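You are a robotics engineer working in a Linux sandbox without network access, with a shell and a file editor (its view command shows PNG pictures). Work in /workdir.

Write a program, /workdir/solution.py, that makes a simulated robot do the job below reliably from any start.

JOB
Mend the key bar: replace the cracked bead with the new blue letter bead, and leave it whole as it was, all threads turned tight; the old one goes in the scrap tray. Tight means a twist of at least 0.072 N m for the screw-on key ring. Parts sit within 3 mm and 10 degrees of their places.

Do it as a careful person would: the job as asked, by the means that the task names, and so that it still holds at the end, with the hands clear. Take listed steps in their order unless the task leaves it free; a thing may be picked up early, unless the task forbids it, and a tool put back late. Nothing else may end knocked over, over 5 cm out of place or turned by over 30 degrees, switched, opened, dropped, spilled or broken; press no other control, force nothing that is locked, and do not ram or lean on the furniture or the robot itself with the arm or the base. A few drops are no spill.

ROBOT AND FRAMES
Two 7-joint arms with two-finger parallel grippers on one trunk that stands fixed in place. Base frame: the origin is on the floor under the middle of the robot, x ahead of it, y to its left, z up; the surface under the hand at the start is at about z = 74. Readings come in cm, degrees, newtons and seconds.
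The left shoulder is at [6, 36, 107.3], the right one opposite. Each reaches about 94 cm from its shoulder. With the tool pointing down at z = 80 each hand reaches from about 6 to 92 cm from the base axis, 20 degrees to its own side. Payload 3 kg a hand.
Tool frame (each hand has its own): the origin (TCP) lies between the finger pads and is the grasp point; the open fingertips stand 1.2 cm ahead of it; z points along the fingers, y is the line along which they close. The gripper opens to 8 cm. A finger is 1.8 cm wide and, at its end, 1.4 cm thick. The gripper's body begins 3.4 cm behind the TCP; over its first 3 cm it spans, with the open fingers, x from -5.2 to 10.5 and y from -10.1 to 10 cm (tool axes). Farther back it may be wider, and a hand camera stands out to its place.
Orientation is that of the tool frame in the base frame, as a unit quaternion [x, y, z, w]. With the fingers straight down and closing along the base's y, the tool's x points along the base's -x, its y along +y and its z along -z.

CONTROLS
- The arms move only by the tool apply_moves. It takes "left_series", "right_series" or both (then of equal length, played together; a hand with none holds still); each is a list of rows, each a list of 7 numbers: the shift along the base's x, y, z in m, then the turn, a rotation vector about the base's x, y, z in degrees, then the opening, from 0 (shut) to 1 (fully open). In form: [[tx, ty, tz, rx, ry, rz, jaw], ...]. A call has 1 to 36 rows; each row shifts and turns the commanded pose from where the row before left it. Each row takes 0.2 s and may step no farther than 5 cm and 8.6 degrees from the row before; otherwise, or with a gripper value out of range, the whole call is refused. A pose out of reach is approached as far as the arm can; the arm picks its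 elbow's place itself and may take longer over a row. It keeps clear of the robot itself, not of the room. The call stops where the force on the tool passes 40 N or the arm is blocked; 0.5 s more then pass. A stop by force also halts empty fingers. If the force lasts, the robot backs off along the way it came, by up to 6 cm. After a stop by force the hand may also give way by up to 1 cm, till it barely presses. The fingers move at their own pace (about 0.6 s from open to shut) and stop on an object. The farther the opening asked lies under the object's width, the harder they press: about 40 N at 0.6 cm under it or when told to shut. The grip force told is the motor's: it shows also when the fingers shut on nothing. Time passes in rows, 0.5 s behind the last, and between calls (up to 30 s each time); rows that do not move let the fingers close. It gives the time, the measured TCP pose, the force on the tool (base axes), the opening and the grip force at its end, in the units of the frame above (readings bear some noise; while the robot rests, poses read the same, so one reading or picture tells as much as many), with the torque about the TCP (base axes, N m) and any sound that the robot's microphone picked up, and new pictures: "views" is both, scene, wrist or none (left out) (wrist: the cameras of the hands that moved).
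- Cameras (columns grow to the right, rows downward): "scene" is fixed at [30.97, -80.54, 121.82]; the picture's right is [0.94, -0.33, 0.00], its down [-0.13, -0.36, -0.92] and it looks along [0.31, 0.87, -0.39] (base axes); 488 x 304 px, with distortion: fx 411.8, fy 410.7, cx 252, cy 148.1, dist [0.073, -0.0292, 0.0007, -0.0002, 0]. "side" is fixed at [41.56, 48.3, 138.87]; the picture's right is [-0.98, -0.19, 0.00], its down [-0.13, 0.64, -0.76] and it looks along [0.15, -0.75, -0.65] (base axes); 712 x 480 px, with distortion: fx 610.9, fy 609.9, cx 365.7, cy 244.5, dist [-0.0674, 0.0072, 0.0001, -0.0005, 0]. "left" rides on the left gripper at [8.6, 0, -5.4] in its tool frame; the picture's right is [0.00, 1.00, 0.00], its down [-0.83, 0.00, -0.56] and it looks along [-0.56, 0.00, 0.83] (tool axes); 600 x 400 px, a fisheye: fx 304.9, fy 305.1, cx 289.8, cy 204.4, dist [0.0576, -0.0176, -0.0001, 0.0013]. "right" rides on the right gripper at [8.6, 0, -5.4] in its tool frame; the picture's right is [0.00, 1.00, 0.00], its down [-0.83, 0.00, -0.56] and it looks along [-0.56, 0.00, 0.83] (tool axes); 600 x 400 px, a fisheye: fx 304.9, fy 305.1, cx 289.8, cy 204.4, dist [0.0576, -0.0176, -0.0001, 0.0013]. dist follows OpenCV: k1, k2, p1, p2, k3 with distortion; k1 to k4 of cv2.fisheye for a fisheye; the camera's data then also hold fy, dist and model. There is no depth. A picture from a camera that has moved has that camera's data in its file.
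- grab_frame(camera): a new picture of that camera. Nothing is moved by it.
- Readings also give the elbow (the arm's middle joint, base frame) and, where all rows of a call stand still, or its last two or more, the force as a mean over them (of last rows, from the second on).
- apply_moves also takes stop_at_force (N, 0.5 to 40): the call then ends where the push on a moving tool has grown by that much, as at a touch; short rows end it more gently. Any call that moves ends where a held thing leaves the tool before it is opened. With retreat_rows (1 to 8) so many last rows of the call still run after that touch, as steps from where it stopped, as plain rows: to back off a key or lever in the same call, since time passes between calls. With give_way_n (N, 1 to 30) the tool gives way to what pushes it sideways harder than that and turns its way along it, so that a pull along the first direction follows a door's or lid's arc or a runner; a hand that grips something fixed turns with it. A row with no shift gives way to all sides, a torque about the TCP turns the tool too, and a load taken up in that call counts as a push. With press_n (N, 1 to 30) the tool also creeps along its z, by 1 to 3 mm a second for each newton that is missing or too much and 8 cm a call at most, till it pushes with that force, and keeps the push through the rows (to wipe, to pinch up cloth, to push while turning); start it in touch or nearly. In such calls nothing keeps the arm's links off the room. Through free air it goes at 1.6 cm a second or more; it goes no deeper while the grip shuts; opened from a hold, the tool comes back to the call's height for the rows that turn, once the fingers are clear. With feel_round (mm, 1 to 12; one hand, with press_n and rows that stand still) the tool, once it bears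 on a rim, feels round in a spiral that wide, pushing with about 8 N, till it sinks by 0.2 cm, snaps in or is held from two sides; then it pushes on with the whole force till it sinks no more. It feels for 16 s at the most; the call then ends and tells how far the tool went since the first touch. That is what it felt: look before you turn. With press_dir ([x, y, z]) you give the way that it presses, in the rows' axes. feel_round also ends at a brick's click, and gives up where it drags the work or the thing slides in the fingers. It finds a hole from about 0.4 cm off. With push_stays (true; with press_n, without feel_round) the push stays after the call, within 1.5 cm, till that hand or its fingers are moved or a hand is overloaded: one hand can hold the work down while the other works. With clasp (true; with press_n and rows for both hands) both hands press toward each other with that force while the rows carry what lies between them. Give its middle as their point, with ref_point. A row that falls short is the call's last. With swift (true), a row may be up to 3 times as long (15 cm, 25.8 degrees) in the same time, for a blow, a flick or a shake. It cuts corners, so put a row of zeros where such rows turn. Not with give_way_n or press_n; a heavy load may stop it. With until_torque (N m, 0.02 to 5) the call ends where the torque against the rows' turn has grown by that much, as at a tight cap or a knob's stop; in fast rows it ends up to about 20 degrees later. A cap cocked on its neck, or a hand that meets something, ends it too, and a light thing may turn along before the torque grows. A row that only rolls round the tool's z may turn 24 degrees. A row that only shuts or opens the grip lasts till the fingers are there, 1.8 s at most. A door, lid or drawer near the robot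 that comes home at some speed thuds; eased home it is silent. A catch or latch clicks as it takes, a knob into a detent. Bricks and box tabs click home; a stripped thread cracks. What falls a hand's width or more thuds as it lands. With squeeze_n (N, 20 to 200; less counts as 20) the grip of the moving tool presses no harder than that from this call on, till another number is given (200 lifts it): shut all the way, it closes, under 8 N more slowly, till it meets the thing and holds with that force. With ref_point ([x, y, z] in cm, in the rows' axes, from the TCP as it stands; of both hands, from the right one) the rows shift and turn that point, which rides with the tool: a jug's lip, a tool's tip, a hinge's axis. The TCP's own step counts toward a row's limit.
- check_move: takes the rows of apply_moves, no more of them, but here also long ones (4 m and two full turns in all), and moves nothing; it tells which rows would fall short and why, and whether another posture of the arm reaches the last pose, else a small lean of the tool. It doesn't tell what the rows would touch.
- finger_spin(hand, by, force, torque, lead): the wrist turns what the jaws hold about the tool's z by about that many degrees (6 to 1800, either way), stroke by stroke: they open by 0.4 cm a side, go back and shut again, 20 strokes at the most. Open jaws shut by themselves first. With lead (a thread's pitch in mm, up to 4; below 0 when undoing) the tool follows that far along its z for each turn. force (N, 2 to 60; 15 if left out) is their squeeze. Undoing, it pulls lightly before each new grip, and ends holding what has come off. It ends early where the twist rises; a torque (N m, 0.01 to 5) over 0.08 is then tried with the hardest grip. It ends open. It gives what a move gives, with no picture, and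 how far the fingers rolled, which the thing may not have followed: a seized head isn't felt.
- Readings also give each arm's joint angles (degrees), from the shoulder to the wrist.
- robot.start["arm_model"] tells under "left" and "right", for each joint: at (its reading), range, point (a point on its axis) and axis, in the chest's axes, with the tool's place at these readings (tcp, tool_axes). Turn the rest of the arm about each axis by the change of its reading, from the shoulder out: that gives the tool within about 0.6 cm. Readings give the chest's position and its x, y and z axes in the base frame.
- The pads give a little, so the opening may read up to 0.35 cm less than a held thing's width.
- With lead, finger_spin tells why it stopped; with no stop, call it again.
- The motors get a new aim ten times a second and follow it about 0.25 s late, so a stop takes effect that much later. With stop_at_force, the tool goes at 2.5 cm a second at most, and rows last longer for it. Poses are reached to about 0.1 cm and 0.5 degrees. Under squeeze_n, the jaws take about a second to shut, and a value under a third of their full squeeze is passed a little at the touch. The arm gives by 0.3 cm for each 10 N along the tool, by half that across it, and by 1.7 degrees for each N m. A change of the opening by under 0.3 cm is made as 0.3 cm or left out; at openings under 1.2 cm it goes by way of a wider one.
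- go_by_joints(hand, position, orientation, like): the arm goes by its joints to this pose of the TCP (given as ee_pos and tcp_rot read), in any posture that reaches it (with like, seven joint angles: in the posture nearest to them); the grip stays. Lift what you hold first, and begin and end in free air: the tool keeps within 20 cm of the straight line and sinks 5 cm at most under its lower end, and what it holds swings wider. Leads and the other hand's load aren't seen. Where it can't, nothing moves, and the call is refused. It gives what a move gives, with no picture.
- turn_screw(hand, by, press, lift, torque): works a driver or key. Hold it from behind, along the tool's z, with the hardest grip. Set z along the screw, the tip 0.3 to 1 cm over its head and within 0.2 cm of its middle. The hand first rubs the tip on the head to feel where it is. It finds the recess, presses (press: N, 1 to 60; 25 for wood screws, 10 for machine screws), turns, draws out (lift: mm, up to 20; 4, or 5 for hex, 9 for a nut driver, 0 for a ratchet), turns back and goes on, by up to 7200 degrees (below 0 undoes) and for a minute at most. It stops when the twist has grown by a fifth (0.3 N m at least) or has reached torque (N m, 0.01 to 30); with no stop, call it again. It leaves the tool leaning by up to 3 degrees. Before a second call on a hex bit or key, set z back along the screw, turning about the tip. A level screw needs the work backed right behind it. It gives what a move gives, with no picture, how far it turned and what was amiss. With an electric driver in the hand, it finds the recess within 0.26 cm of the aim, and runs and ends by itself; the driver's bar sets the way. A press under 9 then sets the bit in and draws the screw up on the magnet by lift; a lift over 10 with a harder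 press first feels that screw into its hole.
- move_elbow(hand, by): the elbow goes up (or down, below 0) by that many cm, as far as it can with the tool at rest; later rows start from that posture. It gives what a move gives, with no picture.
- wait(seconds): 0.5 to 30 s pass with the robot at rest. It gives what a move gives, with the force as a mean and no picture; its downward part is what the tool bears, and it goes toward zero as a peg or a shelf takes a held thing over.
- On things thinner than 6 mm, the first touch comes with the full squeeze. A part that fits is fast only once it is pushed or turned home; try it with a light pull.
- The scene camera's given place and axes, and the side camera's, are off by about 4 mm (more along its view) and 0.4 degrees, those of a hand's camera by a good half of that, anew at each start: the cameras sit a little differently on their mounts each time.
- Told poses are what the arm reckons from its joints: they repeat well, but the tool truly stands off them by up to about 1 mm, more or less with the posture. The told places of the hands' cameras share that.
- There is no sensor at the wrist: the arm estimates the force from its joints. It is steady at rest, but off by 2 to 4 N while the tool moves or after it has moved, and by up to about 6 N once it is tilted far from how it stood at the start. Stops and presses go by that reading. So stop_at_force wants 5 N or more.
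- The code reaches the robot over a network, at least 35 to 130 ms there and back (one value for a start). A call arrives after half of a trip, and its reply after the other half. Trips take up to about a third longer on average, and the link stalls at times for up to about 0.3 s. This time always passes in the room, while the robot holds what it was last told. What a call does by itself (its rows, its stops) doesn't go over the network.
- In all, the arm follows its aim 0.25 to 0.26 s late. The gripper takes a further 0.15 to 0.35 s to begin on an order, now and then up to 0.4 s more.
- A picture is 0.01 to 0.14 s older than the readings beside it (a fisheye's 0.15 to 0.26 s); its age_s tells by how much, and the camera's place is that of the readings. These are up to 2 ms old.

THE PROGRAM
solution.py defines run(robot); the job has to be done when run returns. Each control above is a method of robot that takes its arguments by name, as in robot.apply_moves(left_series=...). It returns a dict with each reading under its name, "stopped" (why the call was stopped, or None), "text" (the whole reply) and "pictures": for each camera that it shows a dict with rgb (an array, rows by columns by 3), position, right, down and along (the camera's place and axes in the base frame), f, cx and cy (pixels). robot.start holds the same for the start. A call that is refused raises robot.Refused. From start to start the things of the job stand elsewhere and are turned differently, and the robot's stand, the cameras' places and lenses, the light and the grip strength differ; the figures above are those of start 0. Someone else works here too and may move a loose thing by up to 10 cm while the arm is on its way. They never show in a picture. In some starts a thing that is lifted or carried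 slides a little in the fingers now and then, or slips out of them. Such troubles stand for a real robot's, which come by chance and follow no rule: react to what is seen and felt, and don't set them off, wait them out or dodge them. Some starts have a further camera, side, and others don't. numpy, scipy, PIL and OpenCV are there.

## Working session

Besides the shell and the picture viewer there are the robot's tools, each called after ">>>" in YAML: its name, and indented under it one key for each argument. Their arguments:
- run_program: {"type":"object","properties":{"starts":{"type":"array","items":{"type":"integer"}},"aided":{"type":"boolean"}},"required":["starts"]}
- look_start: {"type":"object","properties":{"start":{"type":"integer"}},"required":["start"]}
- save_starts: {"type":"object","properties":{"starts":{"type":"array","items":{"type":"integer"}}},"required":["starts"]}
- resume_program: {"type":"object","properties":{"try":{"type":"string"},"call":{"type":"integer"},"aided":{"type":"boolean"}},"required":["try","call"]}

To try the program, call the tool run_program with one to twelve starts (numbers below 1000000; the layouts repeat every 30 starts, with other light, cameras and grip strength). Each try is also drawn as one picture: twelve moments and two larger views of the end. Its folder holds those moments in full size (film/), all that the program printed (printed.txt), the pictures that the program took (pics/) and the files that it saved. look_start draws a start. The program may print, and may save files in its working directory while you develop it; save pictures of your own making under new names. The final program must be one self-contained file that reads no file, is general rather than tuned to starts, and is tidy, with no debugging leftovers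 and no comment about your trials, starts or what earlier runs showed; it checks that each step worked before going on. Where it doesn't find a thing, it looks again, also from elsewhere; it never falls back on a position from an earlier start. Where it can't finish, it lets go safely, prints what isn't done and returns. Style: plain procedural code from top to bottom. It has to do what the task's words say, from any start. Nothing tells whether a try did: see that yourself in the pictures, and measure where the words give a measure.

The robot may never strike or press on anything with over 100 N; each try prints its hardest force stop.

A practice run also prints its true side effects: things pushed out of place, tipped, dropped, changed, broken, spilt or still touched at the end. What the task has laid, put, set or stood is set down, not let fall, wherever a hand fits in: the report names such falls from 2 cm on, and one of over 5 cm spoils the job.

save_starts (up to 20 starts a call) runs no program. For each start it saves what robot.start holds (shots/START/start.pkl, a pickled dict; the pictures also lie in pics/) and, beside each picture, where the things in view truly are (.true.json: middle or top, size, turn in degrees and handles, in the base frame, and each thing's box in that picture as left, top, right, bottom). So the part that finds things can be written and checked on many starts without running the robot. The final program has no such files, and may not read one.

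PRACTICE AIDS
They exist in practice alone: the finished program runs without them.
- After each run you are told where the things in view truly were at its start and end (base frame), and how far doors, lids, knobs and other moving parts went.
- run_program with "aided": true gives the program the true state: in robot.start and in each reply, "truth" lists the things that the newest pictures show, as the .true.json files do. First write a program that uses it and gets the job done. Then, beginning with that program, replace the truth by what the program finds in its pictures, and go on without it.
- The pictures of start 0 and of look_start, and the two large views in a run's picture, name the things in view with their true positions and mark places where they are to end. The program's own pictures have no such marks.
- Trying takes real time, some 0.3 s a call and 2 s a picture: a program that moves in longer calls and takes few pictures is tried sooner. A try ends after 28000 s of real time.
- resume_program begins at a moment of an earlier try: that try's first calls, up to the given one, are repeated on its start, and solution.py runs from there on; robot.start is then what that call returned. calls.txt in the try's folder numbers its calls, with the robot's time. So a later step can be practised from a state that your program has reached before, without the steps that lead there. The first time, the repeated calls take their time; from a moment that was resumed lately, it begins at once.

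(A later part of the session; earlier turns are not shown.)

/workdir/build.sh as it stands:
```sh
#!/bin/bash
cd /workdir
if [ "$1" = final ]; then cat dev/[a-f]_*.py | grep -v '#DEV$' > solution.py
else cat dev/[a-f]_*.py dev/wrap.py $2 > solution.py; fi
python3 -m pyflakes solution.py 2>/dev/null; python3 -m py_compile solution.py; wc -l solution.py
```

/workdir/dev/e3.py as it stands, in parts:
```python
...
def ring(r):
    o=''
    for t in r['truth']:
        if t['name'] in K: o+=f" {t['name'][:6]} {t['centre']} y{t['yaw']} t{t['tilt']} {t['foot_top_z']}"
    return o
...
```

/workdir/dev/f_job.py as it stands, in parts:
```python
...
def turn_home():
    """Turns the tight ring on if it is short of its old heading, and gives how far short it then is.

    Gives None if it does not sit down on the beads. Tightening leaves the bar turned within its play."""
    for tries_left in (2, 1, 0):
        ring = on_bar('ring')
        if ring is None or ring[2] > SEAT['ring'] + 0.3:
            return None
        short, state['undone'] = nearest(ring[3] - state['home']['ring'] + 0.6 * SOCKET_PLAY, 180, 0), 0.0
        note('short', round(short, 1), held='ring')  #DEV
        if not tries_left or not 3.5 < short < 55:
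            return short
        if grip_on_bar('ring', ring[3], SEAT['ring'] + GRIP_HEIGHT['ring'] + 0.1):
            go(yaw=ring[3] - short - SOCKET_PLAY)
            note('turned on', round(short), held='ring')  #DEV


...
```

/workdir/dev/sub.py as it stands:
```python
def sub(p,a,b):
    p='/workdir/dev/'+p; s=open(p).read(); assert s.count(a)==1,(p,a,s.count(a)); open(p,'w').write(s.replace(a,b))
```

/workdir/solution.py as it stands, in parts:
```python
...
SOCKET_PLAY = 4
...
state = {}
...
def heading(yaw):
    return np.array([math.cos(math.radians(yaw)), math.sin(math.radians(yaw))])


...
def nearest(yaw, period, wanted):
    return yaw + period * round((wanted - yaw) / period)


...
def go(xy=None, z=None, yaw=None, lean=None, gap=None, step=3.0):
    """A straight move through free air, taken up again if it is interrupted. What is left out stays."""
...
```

>>> run_program:
  starts: [469,363,366,377,460,461,463,464,467,443,438,470]
  aided: true

```text
start 469: the program ran to its end; ended at 1098 s after 759 calls; force stops 0; side effects: none; picture: runs/075_start469/film.png
truly, at the start (base frame, cm): bead bar middle [63.5, -6.5, 81.0], turned -90.0 degrees; flower bead middle [63.5, -6.5, 77.6], turned -90.0 degrees; letter bead middle [63.5, -6.5, 78.8], turned -90.0 degrees; letter bead middle [63.5, -6.5, 80.2], turned -90.0 degrees; letter bead middle [63.5, -6.5, 81.6], turned -90.0 degrees; letter bead middle [50.4, -34.0, 75.6], turned 150.0 degrees; letter bead middle [63.5, -6.5, 84.4], turned -90.0 degrees; star bead middle [63.6, -6.5, 85.5], turned -90.0 degrees; screw-on key ring middle [63.5, -6.6, 88.0], turned -90.0 degrees; cracked bead middle [63.5, -6.5, 83.0], turned -90.0 degrees; scrap tray top [61.5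, 13.5, 74.4], turned -90.0 degrees; spare bead middle [51.9, -21.1, 75.6], turned -93.0 degrees; spare bead middle [51.3, -30.3, 75.6], turned -90.0 degrees; felt bead board middle [51.4, -28.0, 74.5], turned -94.0 degrees; scrap tray middle [61.5, 13.5, 75.1], turned -90.0 degrees; capsule cup middle [50.5, -44.0, 75.3], turned -90.0 degrees
truly, at the end (base frame, cm): bead bar middle [63.5, -6.5, 81.0], turned -92.0 degrees; flower bead middle [63.5, -6.6, 77.6], turned -89.0 degrees; letter bead middle [63.5, -6.6, 78.8], turned -89.0 degrees; letter bead middle [63.5, -6.6, 80.2], turned -88.0 degrees; letter bead middle [63.5, -6.6, 81.6], turned -88.0 degrees; letter bead middle [63.6, -6.6, 83.0], turned 179.0 degrees; letter bead middle [63.6, -6.6, 84.4], turned -90.0 degrees; star bead middle [63.6, -6.6, 85.5], turned -89.0 degrees; screw-on key ring middle [63.5, -6.6, 88.0], turned -103.0 degrees; cracked bead middle [61.4, 13.6, 75.1], turned 180.0 degrees; scrap tray top [61.5, 13.5, 74.4], turned -90.0 degrees; spare bead middle [51.3, -30.3, 75.6], turned -90.0 degrees; capsule cup middle [50.5, -44.0, 75.3], turned -90.0 degrees; felt bead board middle [51.4, -28.0, 74.5], turned -94.0 degrees; spare bead middle [51.9, -21.1, 75.6], turned -93.0 degrees; capsule cup middle [49.5, -52.5, 75.3], turned -90.0 degrees
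The key bar is mended.

start 363: the program ran to its end; ended at 1118 s after 780 calls; force stops 0; side effects: none; picture: runs/075_start363/film.png
truly, at the start (base frame, cm): flower bead middle [78.5, -6.5, 77.6], turned -90.0 degrees; letter bead middle [78.5, -6.5, 78.8], turned -90.0 degrees; letter bead middle [78.5, -6.5, 80.2], turned -90.0 degrees; letter bead middle [78.5, -6.5, 81.6], turned -90.0 degrees; letter bead middle [87.9, -7.5, 74.7], turned -20.0 degrees; letter bead middle [78.5, -6.5, 84.4], turned -90.0 degrees; star bead middle [78.6, -6.5, 85.5], turned -90.0 degrees; screw-on key ring middle [78.5, -6.6, 88.0], turned -90.0 degrees; cracked bead middle [78.5, -6.5, 83.0], turned -90.0 degrees; scrap tray top [75.2, 2.6, 74.4], turned 38.0 degrees; capsule cup middle [65.5, -44.0, 75.3], turned -90.0 degrees; spare bead middle [75.5, -28.8, 75.6], turned -86.0 degrees; scrap tray middle [75.2, 2.6, 75.1], turned 38.0 degrees; capsule cup middle [64.5, -52.5, 75.3], turned -90.0 degrees; capsule cup middle [75.0, -44.0, 75.3], turned -90.0 degrees; felt bead board middle [75.5, -26.5, 74.5], turned -90.0 degrees
truly, at the end (base frame, cm): bead bar middle [78.5, -6.5, 81.0], turned -92.0 degrees; flower bead middle [78.5, -6.5, 77.6], turned -92.0 degrees; letter bead middle [78.5, -6.5, 78.8], turned -92.0 degrees; letter bead middle [78.5, -6.5, 80.2], turned -92.0 degrees; letter bead middle [78.5, -6.5, 81.6], turned -92.0 degrees; letter bead middle [78.6, -6.5, 83.0], turned 89.0 degrees; letter bead middle [78.6, -6.5, 84.4], turned -91.0 degrees; star bead middle [78.7, -6.5, 85.5], turned -89.0 degrees; screw-on key ring middle [78.5, -6.5, 88.0], turned -99.0 degrees; cracked bead middle [74.9, 2.6,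 75.1], turned 159.0 degrees; scrap tray top [75.2, 2.6, 74.4], turned 38.0 degrees; capsule cup middle [65.5, -44.0, 75.3], turned -90.0 degrees; capsule cup middle [64.5, -52.5, 75.3], turned -90.0 degrees
The key bar is mended.

start 366: the program ran to its end; ended at 1409 s after 978 calls; force stops 0; side effects: none; picture: runs/075_start366/film.png
truly, at the start (base frame, cm): flower bead middle [78.5, -6.5, 77.6], turned -90.0 degrees; letter bead middle [78.5, -6.5, 78.8], turned -90.0 degrees; letter bead middle [78.5, -6.5, 80.2], turned -90.0 degrees; letter bead middle [78.5, -6.5, 81.6], turned -90.0 degrees; letter bead middle [90.8, -15.8, 74.7], turned -104.0 degrees; letter bead middle [78.5, -6.5, 84.4], turned -90.0 degrees; star bead middle [78.6, -6.5, 85.5], turned -90.0 degrees; screw-on key ring middle [78.5, -6.6, 88.0], turned -90.0 degrees; cracked bead middle [78.5, -6.5, 83.0], turned -90.0 degrees; scrap tray top [85.3, -1.1, 74.4], turned 98.0 degrees; capsule cup middle [65.5, -44.0, 75.3], turned -90.0 degrees; spare bead middle [75.5, -28.8, 75.6], turned -86.0 degrees; capsule cup middle [64.5, -52.5, 75.3], turned -90.0 degrees; capsule cup middle [75.0, -44.0, 75.3], turned -90.0 degrees; felt bead board middle [75.5, -26.5, 74.5], turned -90.0 degrees; spare bead middle [75.5, -19.6, 75.6], turned -89.0 degrees
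truly, at the end (base frame, cm): bead bar middle [78.5, -6.5, 81.0], turned -89.0 degrees; flower bead middle [78.6, -6.5, 77.6], turned -90.0 degrees; letter bead middle [78.6, -6.5, 78.8], turned -90.0 degrees; letter bead middle [78.6, -6.5, 80.2], turned -90.0 degrees; letter bead middle [78.6, -6.5, 81.6], turned -90.0 degrees; letter bead middle [78.5, -6.4, 83.0], turned 1.0 degrees; letter bead middle [78.5, -6.5, 84.4], turned -179.0 degrees; star bead middle [78.7, -6.5, 85.5], turned -89.0 degrees; screw-on key ring middle [78.5, -6.6, 88.0], turned -97.0 degrees; cracked bead middle [85.3, 0.3, 75.1], turned 127.0 degrees; scrap tray top [85.3, -1.0, 74.4], turned 98.0 degrees; capsule cup middle [65.5, -44.0, 75.3], turned -90.0 degrees; capsule cup middle [64.5, -52.5, 75.3], turned -90.0 degrees
The key bar is mended.

start 377: the program ran to its end; ended at 1108 s after 787 calls; force stops 0; side effects: none; picture: runs/075_start377/film.png
truly, at the start (base frame, cm): bead bar middle [58.5, -11.5, 81.0], turned -90.0 degrees; flower bead middle [58.5, -11.5, 77.6], turned -90.0 degrees; letter bead middle [58.5, -11.5, 78.8], turned -90.0 degrees; letter bead middle [58.5, -11.5, 80.2], turned -90.0 degrees; letter bead middle [58.5, -11.5, 81.6], turned -90.0 degrees; letter bead middle [58.1, -18.6, 74.7], turned 171.0 degrees; letter bead middle [58.5, -11.5, 84.4], turned -90.0 degrees; star bead middle [58.6, -11.5, 85.5], turned -90.0 degrees; screw-on key ring middle [58.5, -11.6, 88.0], turned -90.0 degrees; cracked bead middle [58.5, -11.5, 83.0], turned -90.0 degrees; scrap tray top [56.5, 8.5, 74.4], turned -90.0 degrees; suede tassel middle [99.9, 30.0, 104.5], turned -86.0 degrees; scrap tray middle [56.5, 8.5,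 75.1], turned -90.0 degrees; spare bead middle [55.5, -33.8, 75.6], turned -86.0 degrees; spare bead middle [55.5, -24.6, 75.6], turned -89.0 degrees; felt bead board middle [55.5, -31.5, 74.5], turned -90.0 degrees
truly, at the end (base frame, cm): bead bar middle [58.5, -11.5, 81.0], turned -92.0 degrees; flower bead middle [58.6, -11.5, 77.6], turned -91.0 degrees; letter bead middle [58.6, -11.5, 78.8], turned -91.0 degrees; letter bead middle [58.6, -11.5, 80.2], turned -91.0 degrees; letter bead middle [58.6, -11.5, 81.6], turned -91.0 degrees; letter bead middle [58.6, -11.5, 83.0], turned 90.0 degrees; letter bead middle [58.6, -11.5, 84.4], turned -90.0 degrees; star bead middle [58.6, -11.5, 85.5], turned -92.0 degrees; screw-on key ring middle [58.5, -11.6, 88.0], turned -104.0 degrees; cracked bead middle [56.5, 8.4, 75.1], turned -180.0 degrees; scrap tray top [56.5, 8.5, 74.4], turned -90.0 degrees; spare bead middle [55.5, -33.8, 75.6], turned -86.0 degrees; capsule cup middle [45.5, -49.0, 75.3], turned -90.0 degrees; felt bead board middle [55.5, -31.5, 74.5], turned -90.0 degrees; spare bead middle [55.5, -24.6, 75.6], turned -89.0 degrees; capsule cup middle [55.0, -49.0, 75.3], turned -90.0 degrees
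The key bar is mended.

start 460: the program ran to its end; ended at 1063 s after 739 calls; force stops 0; side effects: none; picture: runs/075_start460/film.png
truly, at the start (base frame, cm): flower bead middle [63.5, -6.5, 77.6], turned -90.0 degrees; letter bead middle [63.5, -6.5, 78.8], turned -90.0 degrees; letter bead middle [63.5, -6.5, 80.2], turned -90.0 degrees; letter bead middle [63.5, -6.5, 81.6], turned -90.0 degrees; letter bead middle [58.5, -12.2, 74.7], turned -167.0 degrees; letter bead middle [63.5, -6.5, 84.4], turned -90.0 degrees; star bead middle [63.6, -6.5, 85.5], turned -90.0 degrees; screw-on key ring middle [63.5, -6.6, 88.0], turned -90.0 degrees; cracked bead middle [63.5, -6.5, 83.0], turned -90.0 degrees; scrap tray top [61.5, 13.5, 74.4], turned -90.0 degrees; scrap tray middle [61.5, 13.5, 75.1], turned -90.0 degrees; spare bead middle [60.5, -28.8, 75.6], turned -86.0 degrees; felt bead board middle [60.5, -26.5, 74.5], turned -90.0 degrees; capsule cup middle [50.5, -44.0, 75.3], turned -90.0 degrees; spare bead middle [60.5, -19.6, 75.6], turned -89.0 degrees; capsule cup middle [60.0, -44.0, 75.3], turned -90.0 degrees
truly, at the end (base frame, cm): flower bead middle [63.5, -6.4, 77.6], turned -89.0 degrees; letter bead middle [63.5, -6.5, 78.8], turned -89.0 degrees; letter bead middle [63.5, -6.5, 80.2], turned -89.0 degrees; letter bead middle [63.5, -6.5, 81.6], turned -89.0 degrees; letter bead middle [63.5, -6.5, 83.0], turned -91.0 degrees; letter bead middle [63.5, -6.4, 84.4], turned -90.0 degrees; star bead middle [63.7, -6.5, 85.5], turned -91.0 degrees; screw-on key ring middle [63.5, -6.5, 88.0], turned -101.0 degrees; cracked bead middle [61.4, 13.5, 75.1], turned 180.0 degrees; scrap tray top [61.5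, 13.5, 74.4], turned -90.0 degrees; capsule cup middle [50.5, -44.0, 75.3], turned -90.0 degrees; capsule cup middle [49.5, -52.5, 75.3], turned -90.0 degrees; spare bead middle [60.5, -28.8, 75.6], turned -86.0 degrees; capsule cup middle [60.0, -44.0, 75.3], turned -90.0 degrees; felt bead board middle [60.5, -26.5, 74.5], turned -90.0 degrees; capsule cup middle [59.0, -52.5, 75.3], turned -90.0 degrees
The key bar is mended.

start 461: the program ran to its end; ended at 773 s after 525 calls; force stops 0; side effects: none; picture: runs/075_start461/film.png
truly, at the start (base frame, cm): flower bead middle [73.5, -6.5, 77.6], turned -90.0 degrees; letter bead middle [73.5, -6.5, 78.8], turned -90.0 degrees; letter bead middle [73.5, -6.5, 80.2], turned -90.0 degrees; letter bead middle [73.5, -6.5, 81.6], turned -90.0 degrees; letter bead middle [87.1, -0.8, 74.7], turned -139.0 degrees; letter bead middle [73.5, -6.5, 84.4], turned -90.0 degrees; star bead middle [73.6, -6.5, 85.5], turned -90.0 degrees; screw-on key ring middle [73.5, -6.6, 88.0], turned -90.0 degrees; cracked bead middle [73.5, -6.5, 83.0], turned -90.0 degrees; scrap tray top [71.5, 13.5, 74.4], turned -90.0 degrees; scrap tray middle [71.5, 13.5, 75.1], turned -90.0 degrees; spare bead middle [70.5, -28.8, 75.6], turned -86.0 degrees; capsule cup middle [60.5, -44.0, 75.3], turned -90.0 degrees; spare bead middle [70.5, -19.6, 75.6], turned -89.0 degrees; felt bead board middle [70.5, -26.5, 74.5], turned -90.0 degrees; capsule cup middle [70.0, -44.0, 75.3], turned -90.0 degrees
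truly, at the end (base frame, cm): bead bar middle [73.5, -6.5, 81.0], turned -90.0 degrees; flower bead middle [73.5, -6.5, 77.6], turned -90.0 degrees; letter bead middle [73.5, -6.5, 78.8], turned -90.0 degrees; letter bead middle [73.5, -6.5, 80.2], turned -90.0 degrees; letter bead middle [73.5, -6.5, 81.6], turned -90.0 degrees; letter bead middle [73.5, -6.5, 83.0], turned -1.0 degrees; letter bead middle [73.5, -6.5, 84.4], turned -91.0 degrees; star bead middle [73.7, -6.5, 85.5], turned -95.0 degrees; screw-on key ring middle [73.5, -6.6, 88.0], turned -91.0 degrees; cracked bead middle [71.6, 13.5, 75.1], turned -180.0 degrees; scrap tray top [71.5, 13.5, 74.4], turned -90.0 degrees; capsule cup middle [60.5, -44.0, 75.3], turned -90.0 degrees; capsule cup middle [59.5, -52.5, 75.3], turned -90.0 degrees
The key bar is mended.

start 463: the program ran to its end; ended at 1129 s after 775 calls; force stops 0; side effects: none; picture: runs/075_start463/film.png
truly, at the start (base frame, cm): bead bar middle [73.5, -1.5, 81.0], turned -90.0 degrees; flower bead middle [73.5, -1.5, 77.6], turned -90.0 degrees; letter bead middle [73.5, -1.5, 78.8], turned -90.0 degrees; letter bead middle [73.5, -1.5, 80.2], turned -90.0 degrees; letter bead middle [73.5, -1.5, 81.6], turned -90.0 degrees; letter bead middle [64.6, -8.2, 74.7], turned 110.0 degrees; letter bead middle [73.5, -1.5, 84.4], turned -90.0 degrees; star bead middle [73.6, -1.5, 85.5], turned -90.0 degrees; screw-on key ring middle [73.5, -1.6, 88.0], turned -90.0 degrees; cracked bead middle [73.5, -1.5, 83.0], turned -90.0 degrees; scrap tray top [71.5, 18.5, 74.4], turned -90.0 degrees; capsule cup middle [60.5, -39.0, 75.3], turned -90.0 degrees; spare bead middle [70.5, -23.8, 75.6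], turned -86.0 degrees; felt bead board middle [70.5, -21.5, 74.5], turned -90.0 degrees; spare bead middle [70.5, -14.6, 75.6], turned -89.0 degrees; capsule cup middle [70.0, -39.0, 75.3], turned -90.0 degrees
truly, at the end (base frame, cm): bead bar middle [73.5, -1.6, 81.0], turned -89.0 degrees; flower bead middle [73.5, -1.6, 77.6], turned -87.0 degrees; letter bead middle [73.5, -1.6, 78.8], turned -87.0 degrees; letter bead middle [73.5, -1.6, 80.2], turned -87.0 degrees; letter bead middle [73.5, -1.6, 81.6], turned -87.0 degrees; letter bead middle [73.5, -1.6, 83.0], turned 180.0 degrees; letter bead middle [73.5, -1.6, 84.4], turned -89.0 degrees; star bead middle [73.5, -1.5, 85.5], turned -14.0 degrees; screw-on key ring middle [73.5, -1.6, 88.0], turned -95.0 degrees; cracked bead middle [71.5, 18.6, 75.1], turned -151.0 degrees; scrap tray top [71.5, 18.5, 74.4], turned -90.0 degrees; capsule cup middle [60.5, -39.0, 75.3], turned -90.0 degrees; capsule cup middle [59.5, -47.5, 75.3], turned -90.0 degrees; capsule cup middle [70.0, -39.0, 75.3], turned -90.0 degrees
The key bar is mended.

start 464: the program ran to its end; ended at 1047 s after 729 calls; force stops 0; side effects: none; picture: runs/075_start464/film.png
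truly, at the start (base frame, cm): flower bead middle [73.5, -1.5, 77.6], turned -90.0 degrees; letter bead middle [73.5, -1.5, 78.8], turned -90.0 degrees; letter bead middle [73.5, -1.5, 80.2], turned -90.0 degrees; letter bead middle [73.5, -1.5, 81.6], turned -90.0 degrees; letter bead middle [83.3, 3.5, 74.7], turned -137.0 degrees; letter bead middle [73.5, -1.5, 84.4], turned -90.0 degrees; star bead middle [73.6, -1.5, 85.5], turned -90.0 degrees; screw-on key ring middle [73.5, -1.6, 88.0], turned -90.0 degrees; cracked bead middle [73.5, -1.5, 83.0], turned -90.0 degrees; scrap tray top [71.5, 18.5, 74.4], turned -90.0 degrees; spare bead middle [70.5, -23.8, 75.6], turned -86.0 degrees; felt bead board middle [70.5, -21.5, 74.5], turned -90.0 degrees; spare bead middle [70.5, -14.6, 75.6], turned -89.0 degrees; capsule cup middle [60.5, -39.0, 75.3], turned -90.0 degrees; capsule cup middle [70.0, -39.0, 75.3], turned -90.0 degrees; capsule cup middle [59.5, -47.5, 75.3], turned -90.0 degrees
truly, at the end (base frame, cm): flower bead middle [73.5, -1.6, 77.6], turned -89.0 degrees; letter bead middle [73.5, -1.6, 78.8], turned -89.0 degrees; letter bead middle [73.5, -1.6, 80.2], turned -89.0 degrees; letter bead middle [73.5, -1.6, 81.6], turned -89.0 degrees; letter bead middle [73.6, -1.6, 83.0], turned -91.0 degrees; letter bead middle [73.6, -1.6, 84.4], turned -90.0 degrees; star bead middle [73.6, -1.5, 85.5], turned -88.0 degrees; screw-on key ring middle [73.5, -1.6, 88.0], turned -97.0 degrees; cracked bead middle [71.6, 18.7, 75.1], turned -150.0 degrees; scrap tray top [71.5, 18.5, 74.4], turned -90.0 degrees; capsule cup middle [60.5, -39.0, 75.3], turned -90.0 degrees; capsule cup middle [59.5, -47.5, 75.3], turned -90.0 degrees; capsule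 cup middle [70.0, -39.0, 75.3], turned -90.0 degrees
The key bar is mended.

start 467: the program ran to its end; ended at 1076 s after 766 calls; force stops 0; side effects: none; picture: runs/075_start467/film.png
truly, at the start (base frame, cm): bead bar middle [58.5, -11.5, 81.0], turned -90.0 degrees; flower bead middle [58.5, -11.5, 77.6], turned -90.0 degrees; letter bead middle [58.5, -11.5, 78.8], turned -90.0 degrees; letter bead middle [58.5, -11.5, 80.2], turned -90.0 degrees; letter bead middle [58.5, -11.5, 81.6], turned -90.0 degrees; letter bead middle [58.1, -18.7, 74.7], turned 171.0 degrees; letter bead middle [58.5, -11.5, 84.4], turned -90.0 degrees; star bead middle [58.6, -11.5, 85.5], turned -90.0 degrees; screw-on key ring middle [58.5, -11.6, 88.0], turned -90.0 degrees; cracked bead middle [58.5, -11.5, 83.0], turned -90.0 degrees; scrap tray top [56.5, 8.5, 74.4], turned -90.0 degrees; suede tassel middle [99.9, 30.0, 104.5], turned -86.0 degrees; spare bead middle [55.5, -24.6, 75.6], turned -89.0 degrees; spare bead middle [55.5, -33.8, 75.6], turned -86.0 degrees; felt bead board middle [55.5, -31.5, 74.5], turned -90.0 degrees; scrap tray middle [56.5, 8.5, 75.1], turned -90.0 degrees
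truly, at the end (base frame, cm): bead bar middle [58.5, -11.5, 81.0], turned -91.0 degrees; flower bead middle [58.5, -11.6, 77.6], turned -88.0 degrees; letter bead middle [58.5, -11.6, 78.8], turned -88.0 degrees; letter bead middle [58.5, -11.6, 80.2], turned -89.0 degrees; letter bead middle [58.5, -11.6, 81.6], turned -89.0 degrees; letter bead middle [58.5, -11.6, 83.0], turned -89.0 degrees; letter bead middle [58.5, -11.6, 84.4], turned -89.0 degrees; star bead middle [58.6, -11.5, 85.5], turned -85.0 degrees; screw-on key ring middle [58.5, -11.6, 88.0], turned -91.0 degrees; cracked bead middle [56.5, 8.5, 75.1], turned 180.0 degrees; scrap tray top [56.5, 8.4, 74.4], turned -90.0 degrees; spare bead middle [55.5, -33.8, 75.6], turned -86.0 degrees; capsule cup middle [45.5, -49.0, 75.3], turned -90.0 degrees; felt bead board middle [55.5, -31.5, 74.5], turned -90.0 degrees; spare bead middle [55.5, -24.6, 75.6], turned -89.0 degrees; capsule cup middle [55.0, -49.0, 75.3], turned -90.0 degrees
The key bar is mended.

start 443: the program ran to its end; ended at 1189 s after 845 calls; force stops 0; side effects: none; picture: runs/075_start443/film.png
truly, at the start (base frame, cm): bead bar middle [63.5, -21.5, 81.0], turned -90.0 degrees; flower bead middle [63.5, -21.5, 77.6], turned -90.0 degrees; letter bead middle [63.5, -21.5, 78.8], turned -90.0 degrees; letter bead middle [63.5, -21.5, 80.2], turned -90.0 degrees; letter bead middle [63.5, -21.5, 81.6], turned -90.0 degrees; letter bead middle [57.8, -14.7, 74.7], turned 159.0 degrees; letter bead middle [63.5, -21.5, 84.4], turned -90.0 degrees; star bead middle [63.6, -21.5, 85.5], turned -90.0 degrees; screw-on key ring middle [63.5, -21.6, 88.0], turned -90.0 degrees; cracked bead middle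 [63.5, -21.5, 83.0], turned -90.0 degrees; scrap tray top [72.1, -22.9, 74.4], turned -172.0 degrees; spare bead middle [60.5, -43.8, 75.6], turned -86.0 degrees; capsule cup middle [50.5, -59.0, 75.3], turned -90.0 degrees; felt bead board middle [60.5, -41.5, 74.5], turned -90.0 degrees; spare bead middle [60.5, -34.6, 75.6], turned -89.0 degrees; capsule cup middle [60.0, -59.0, 75.3], turned -90.0 degrees
truly, at the end (base frame, cm): bead bar middle [63.5, -21.5, 81.0], turned -91.0 degrees; flower bead middle [63.5, -21.5, 77.6], turned -90.0 degrees; letter bead middle [63.5, -21.5, 78.8], turned -90.0 degrees; letter bead middle [63.5, -21.5, 80.2], turned -90.0 degrees; letter bead middle [63.5, -21.5, 81.6], turned -90.0 degrees; letter bead middle [63.5, -21.5, 83.0], turned -91.0 degrees; letter bead middle [63.5, -21.5, 84.4], turned -91.0 degrees; star bead middle [63.7, -21.5, 85.5], turned -88.0 degrees; screw-on key ring middle [63.5, -21.5, 88.0], turned -96.0 degrees; cracked bead middle [71.9, -23.0, 75.1], turned -155.0 degrees; scrap tray top [72.1, -22.9, 74.4], turned -172.0 degrees; spare bead middle [60.5, -34.6, 75.6], turned -89.0 degrees; spare bead middle [60.5, -43.8, 75.6], turned -86.0 degrees; felt bead board middle [60.5, -41.5, 74.5], turned -90.0 degrees; capsule cup middle [50.5, -59.0, 75.3], turned -90.0 degrees
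The key bar is mended.

start 438: the program ran to its end; ended at 1075 s after 760 calls; force stops 0; side effects: none; picture: runs/075_start438/film.png
truly, at the start (base frame, cm): bead bar middle [73.5, -1.5, 81.0], turned -90.0 degrees; flower bead middle [73.5, -1.5, 77.6], turned -90.0 degrees; letter bead middle [73.5, -1.5, 78.8], turned -90.0 degrees; letter bead middle [73.5, -1.5, 80.2], turned -90.0 degrees; letter bead middle [73.5, -1.5, 81.6], turned -90.0 degrees; letter bead middle [63.5, -3.1, 74.7], turned -93.0 degrees; letter bead middle [73.5, -1.5, 84.4], turned -90.0 degrees; star bead middle [73.6, -1.5, 85.5], turned -90.0 degrees; screw-on key ring middle [73.5, -1.6, 88.0], turned -90.0 degrees; cracked bead middle [73.5, -1.5, 83.0], turned -90.0 degrees; scrap tray top [71.5, 18.5, 74.4], turned -90.0 degrees; spare bead middle [70.5, -23.8, 75.6], turned -86.0 degrees; capsule cup middle [60.5, -39.0, 75.3], turned -90.0 degrees; spare bead middle [70.5, -14.6, 75.6], turned -89.0 degrees; felt bead board middle [70.5, -21.5, 74.5], turned -90.0 degrees; capsule cup middle [70.0, -39.0, 75.3], turned -90.0 degrees
truly, at the end (base frame, cm): bead bar middle [73.5, -1.5, 81.0], turned -90.0 degrees; flower bead middle [73.5, -1.5, 77.6], turned -90.0 degrees; letter bead middle [73.5, -1.5, 78.8], turned -90.0 degrees; letter bead middle [73.5, -1.5, 80.2], turned -90.0 degrees; letter bead middle [73.5, -1.5, 81.6], turned -90.0 degrees; letter bead middle [73.5, -1.5, 83.0], turned 0.0 degrees; letter bead middle [73.5, -1.6, 84.4], turned -1.0 degrees; star bead middle [73.7, -1.6, 85.5], turned -91.0 degrees; screw-on key ring middle [73.5, -1.6, 88.0], turned -91.0 degrees; cracked bead middle [71.4, 18.5,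 75.1], turned -150.0 degrees; scrap tray top [71.5, 18.5, 74.4], turned -90.0 degrees; capsule cup middle [60.5, -39.0, 75.3], turned -90.0 degrees; capsule cup middle [59.5, -47.5, 75.3], turned -90.0 degrees; capsule cup middle [70.0, -39.0, 75.3], turned -90.0 degrees
The key bar is mended.

start 470: the program ran to its end; ended at 1169 s after 849 calls; force stops 1, the hardest at 40 N; side effects: none; picture: runs/075_start470/film.png
truly, at the start (base frame, cm): bead bar middle [73.5, -11.5, 81.0], turned -90.0 degrees; flower bead middle [73.5, -11.5, 77.6], turned -90.0 degrees; letter bead middle [73.5, -11.5, 78.8], turned -90.0 degrees; letter bead middle [73.5, -11.5, 80.2], turned -90.0 degrees; letter bead middle [73.5, -11.5, 81.6], turned -90.0 degrees; letter bead middle [66.5, -13.5, 74.7], turned -115.0 degrees; letter bead middle [73.5, -11.5, 84.4], turned -90.0 degrees; star bead middle [73.6, -11.5, 85.5], turned -90.0 degrees; screw-on key ring middle [73.5, -11.6, 88.0], turned -90.0 degrees; cracked bead middle [73.5, -11.5, 83.0], turned -90.0 degrees; scrap tray top [71.5, 8.5, 74.4], turned -90.0 degrees; spare bead middle [70.5, -33.8, 75.6], turned -86.0 degrees; felt bead board middle [70.5, -31.5, 74.5], turned -90.0 degrees; spare bead middle [70.5, -24.6, 75.6], turned -89.0 degrees; capsule cup middle [60.5, -49.0, 75.3], turned -90.0 degrees; capsule cup middle [70.0, -49.0, 75.3], turned -90.0 degrees
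truly, at the end (base frame, cm): bead bar middle [73.5, -11.6, 81.0], turned -89.0 degrees; flower bead middle [73.5, -11.5, 77.6], turned -94.0 degrees; letter bead middle [73.5, -11.5, 78.8], turned -94.0 degrees; letter bead middle [73.5, -11.5, 80.2], turned -94.0 degrees; letter bead middle [73.5, -11.5, 81.6], turned -94.0 degrees; letter bead middle [73.5, -11.5, 83.0], turned 0.0 degrees; letter bead middle [73.5, -11.5, 84.4], turned -90.0 degrees; star bead middle [73.7, -11.6, 85.5], turned -92.0 degrees; screw-on key ring middle [73.5, -11.5, 88.0], turned 83.0 degrees; cracked bead middle [71.3, 8.6, 75.1], turned 180.0 degrees; scrap tray top [71.5, 8.5, 74.4], turned -90.0 degrees; capsule cup middle [60.5, -49.0, 75.3], turned -90.0 degrees; capsule cup middle [59.5, -57.5, 75.3], turned -90.0 degrees; spare bead middle [70.5, -33.8, 75.6], turned -86.0 degrees
The key bar is mended.
```

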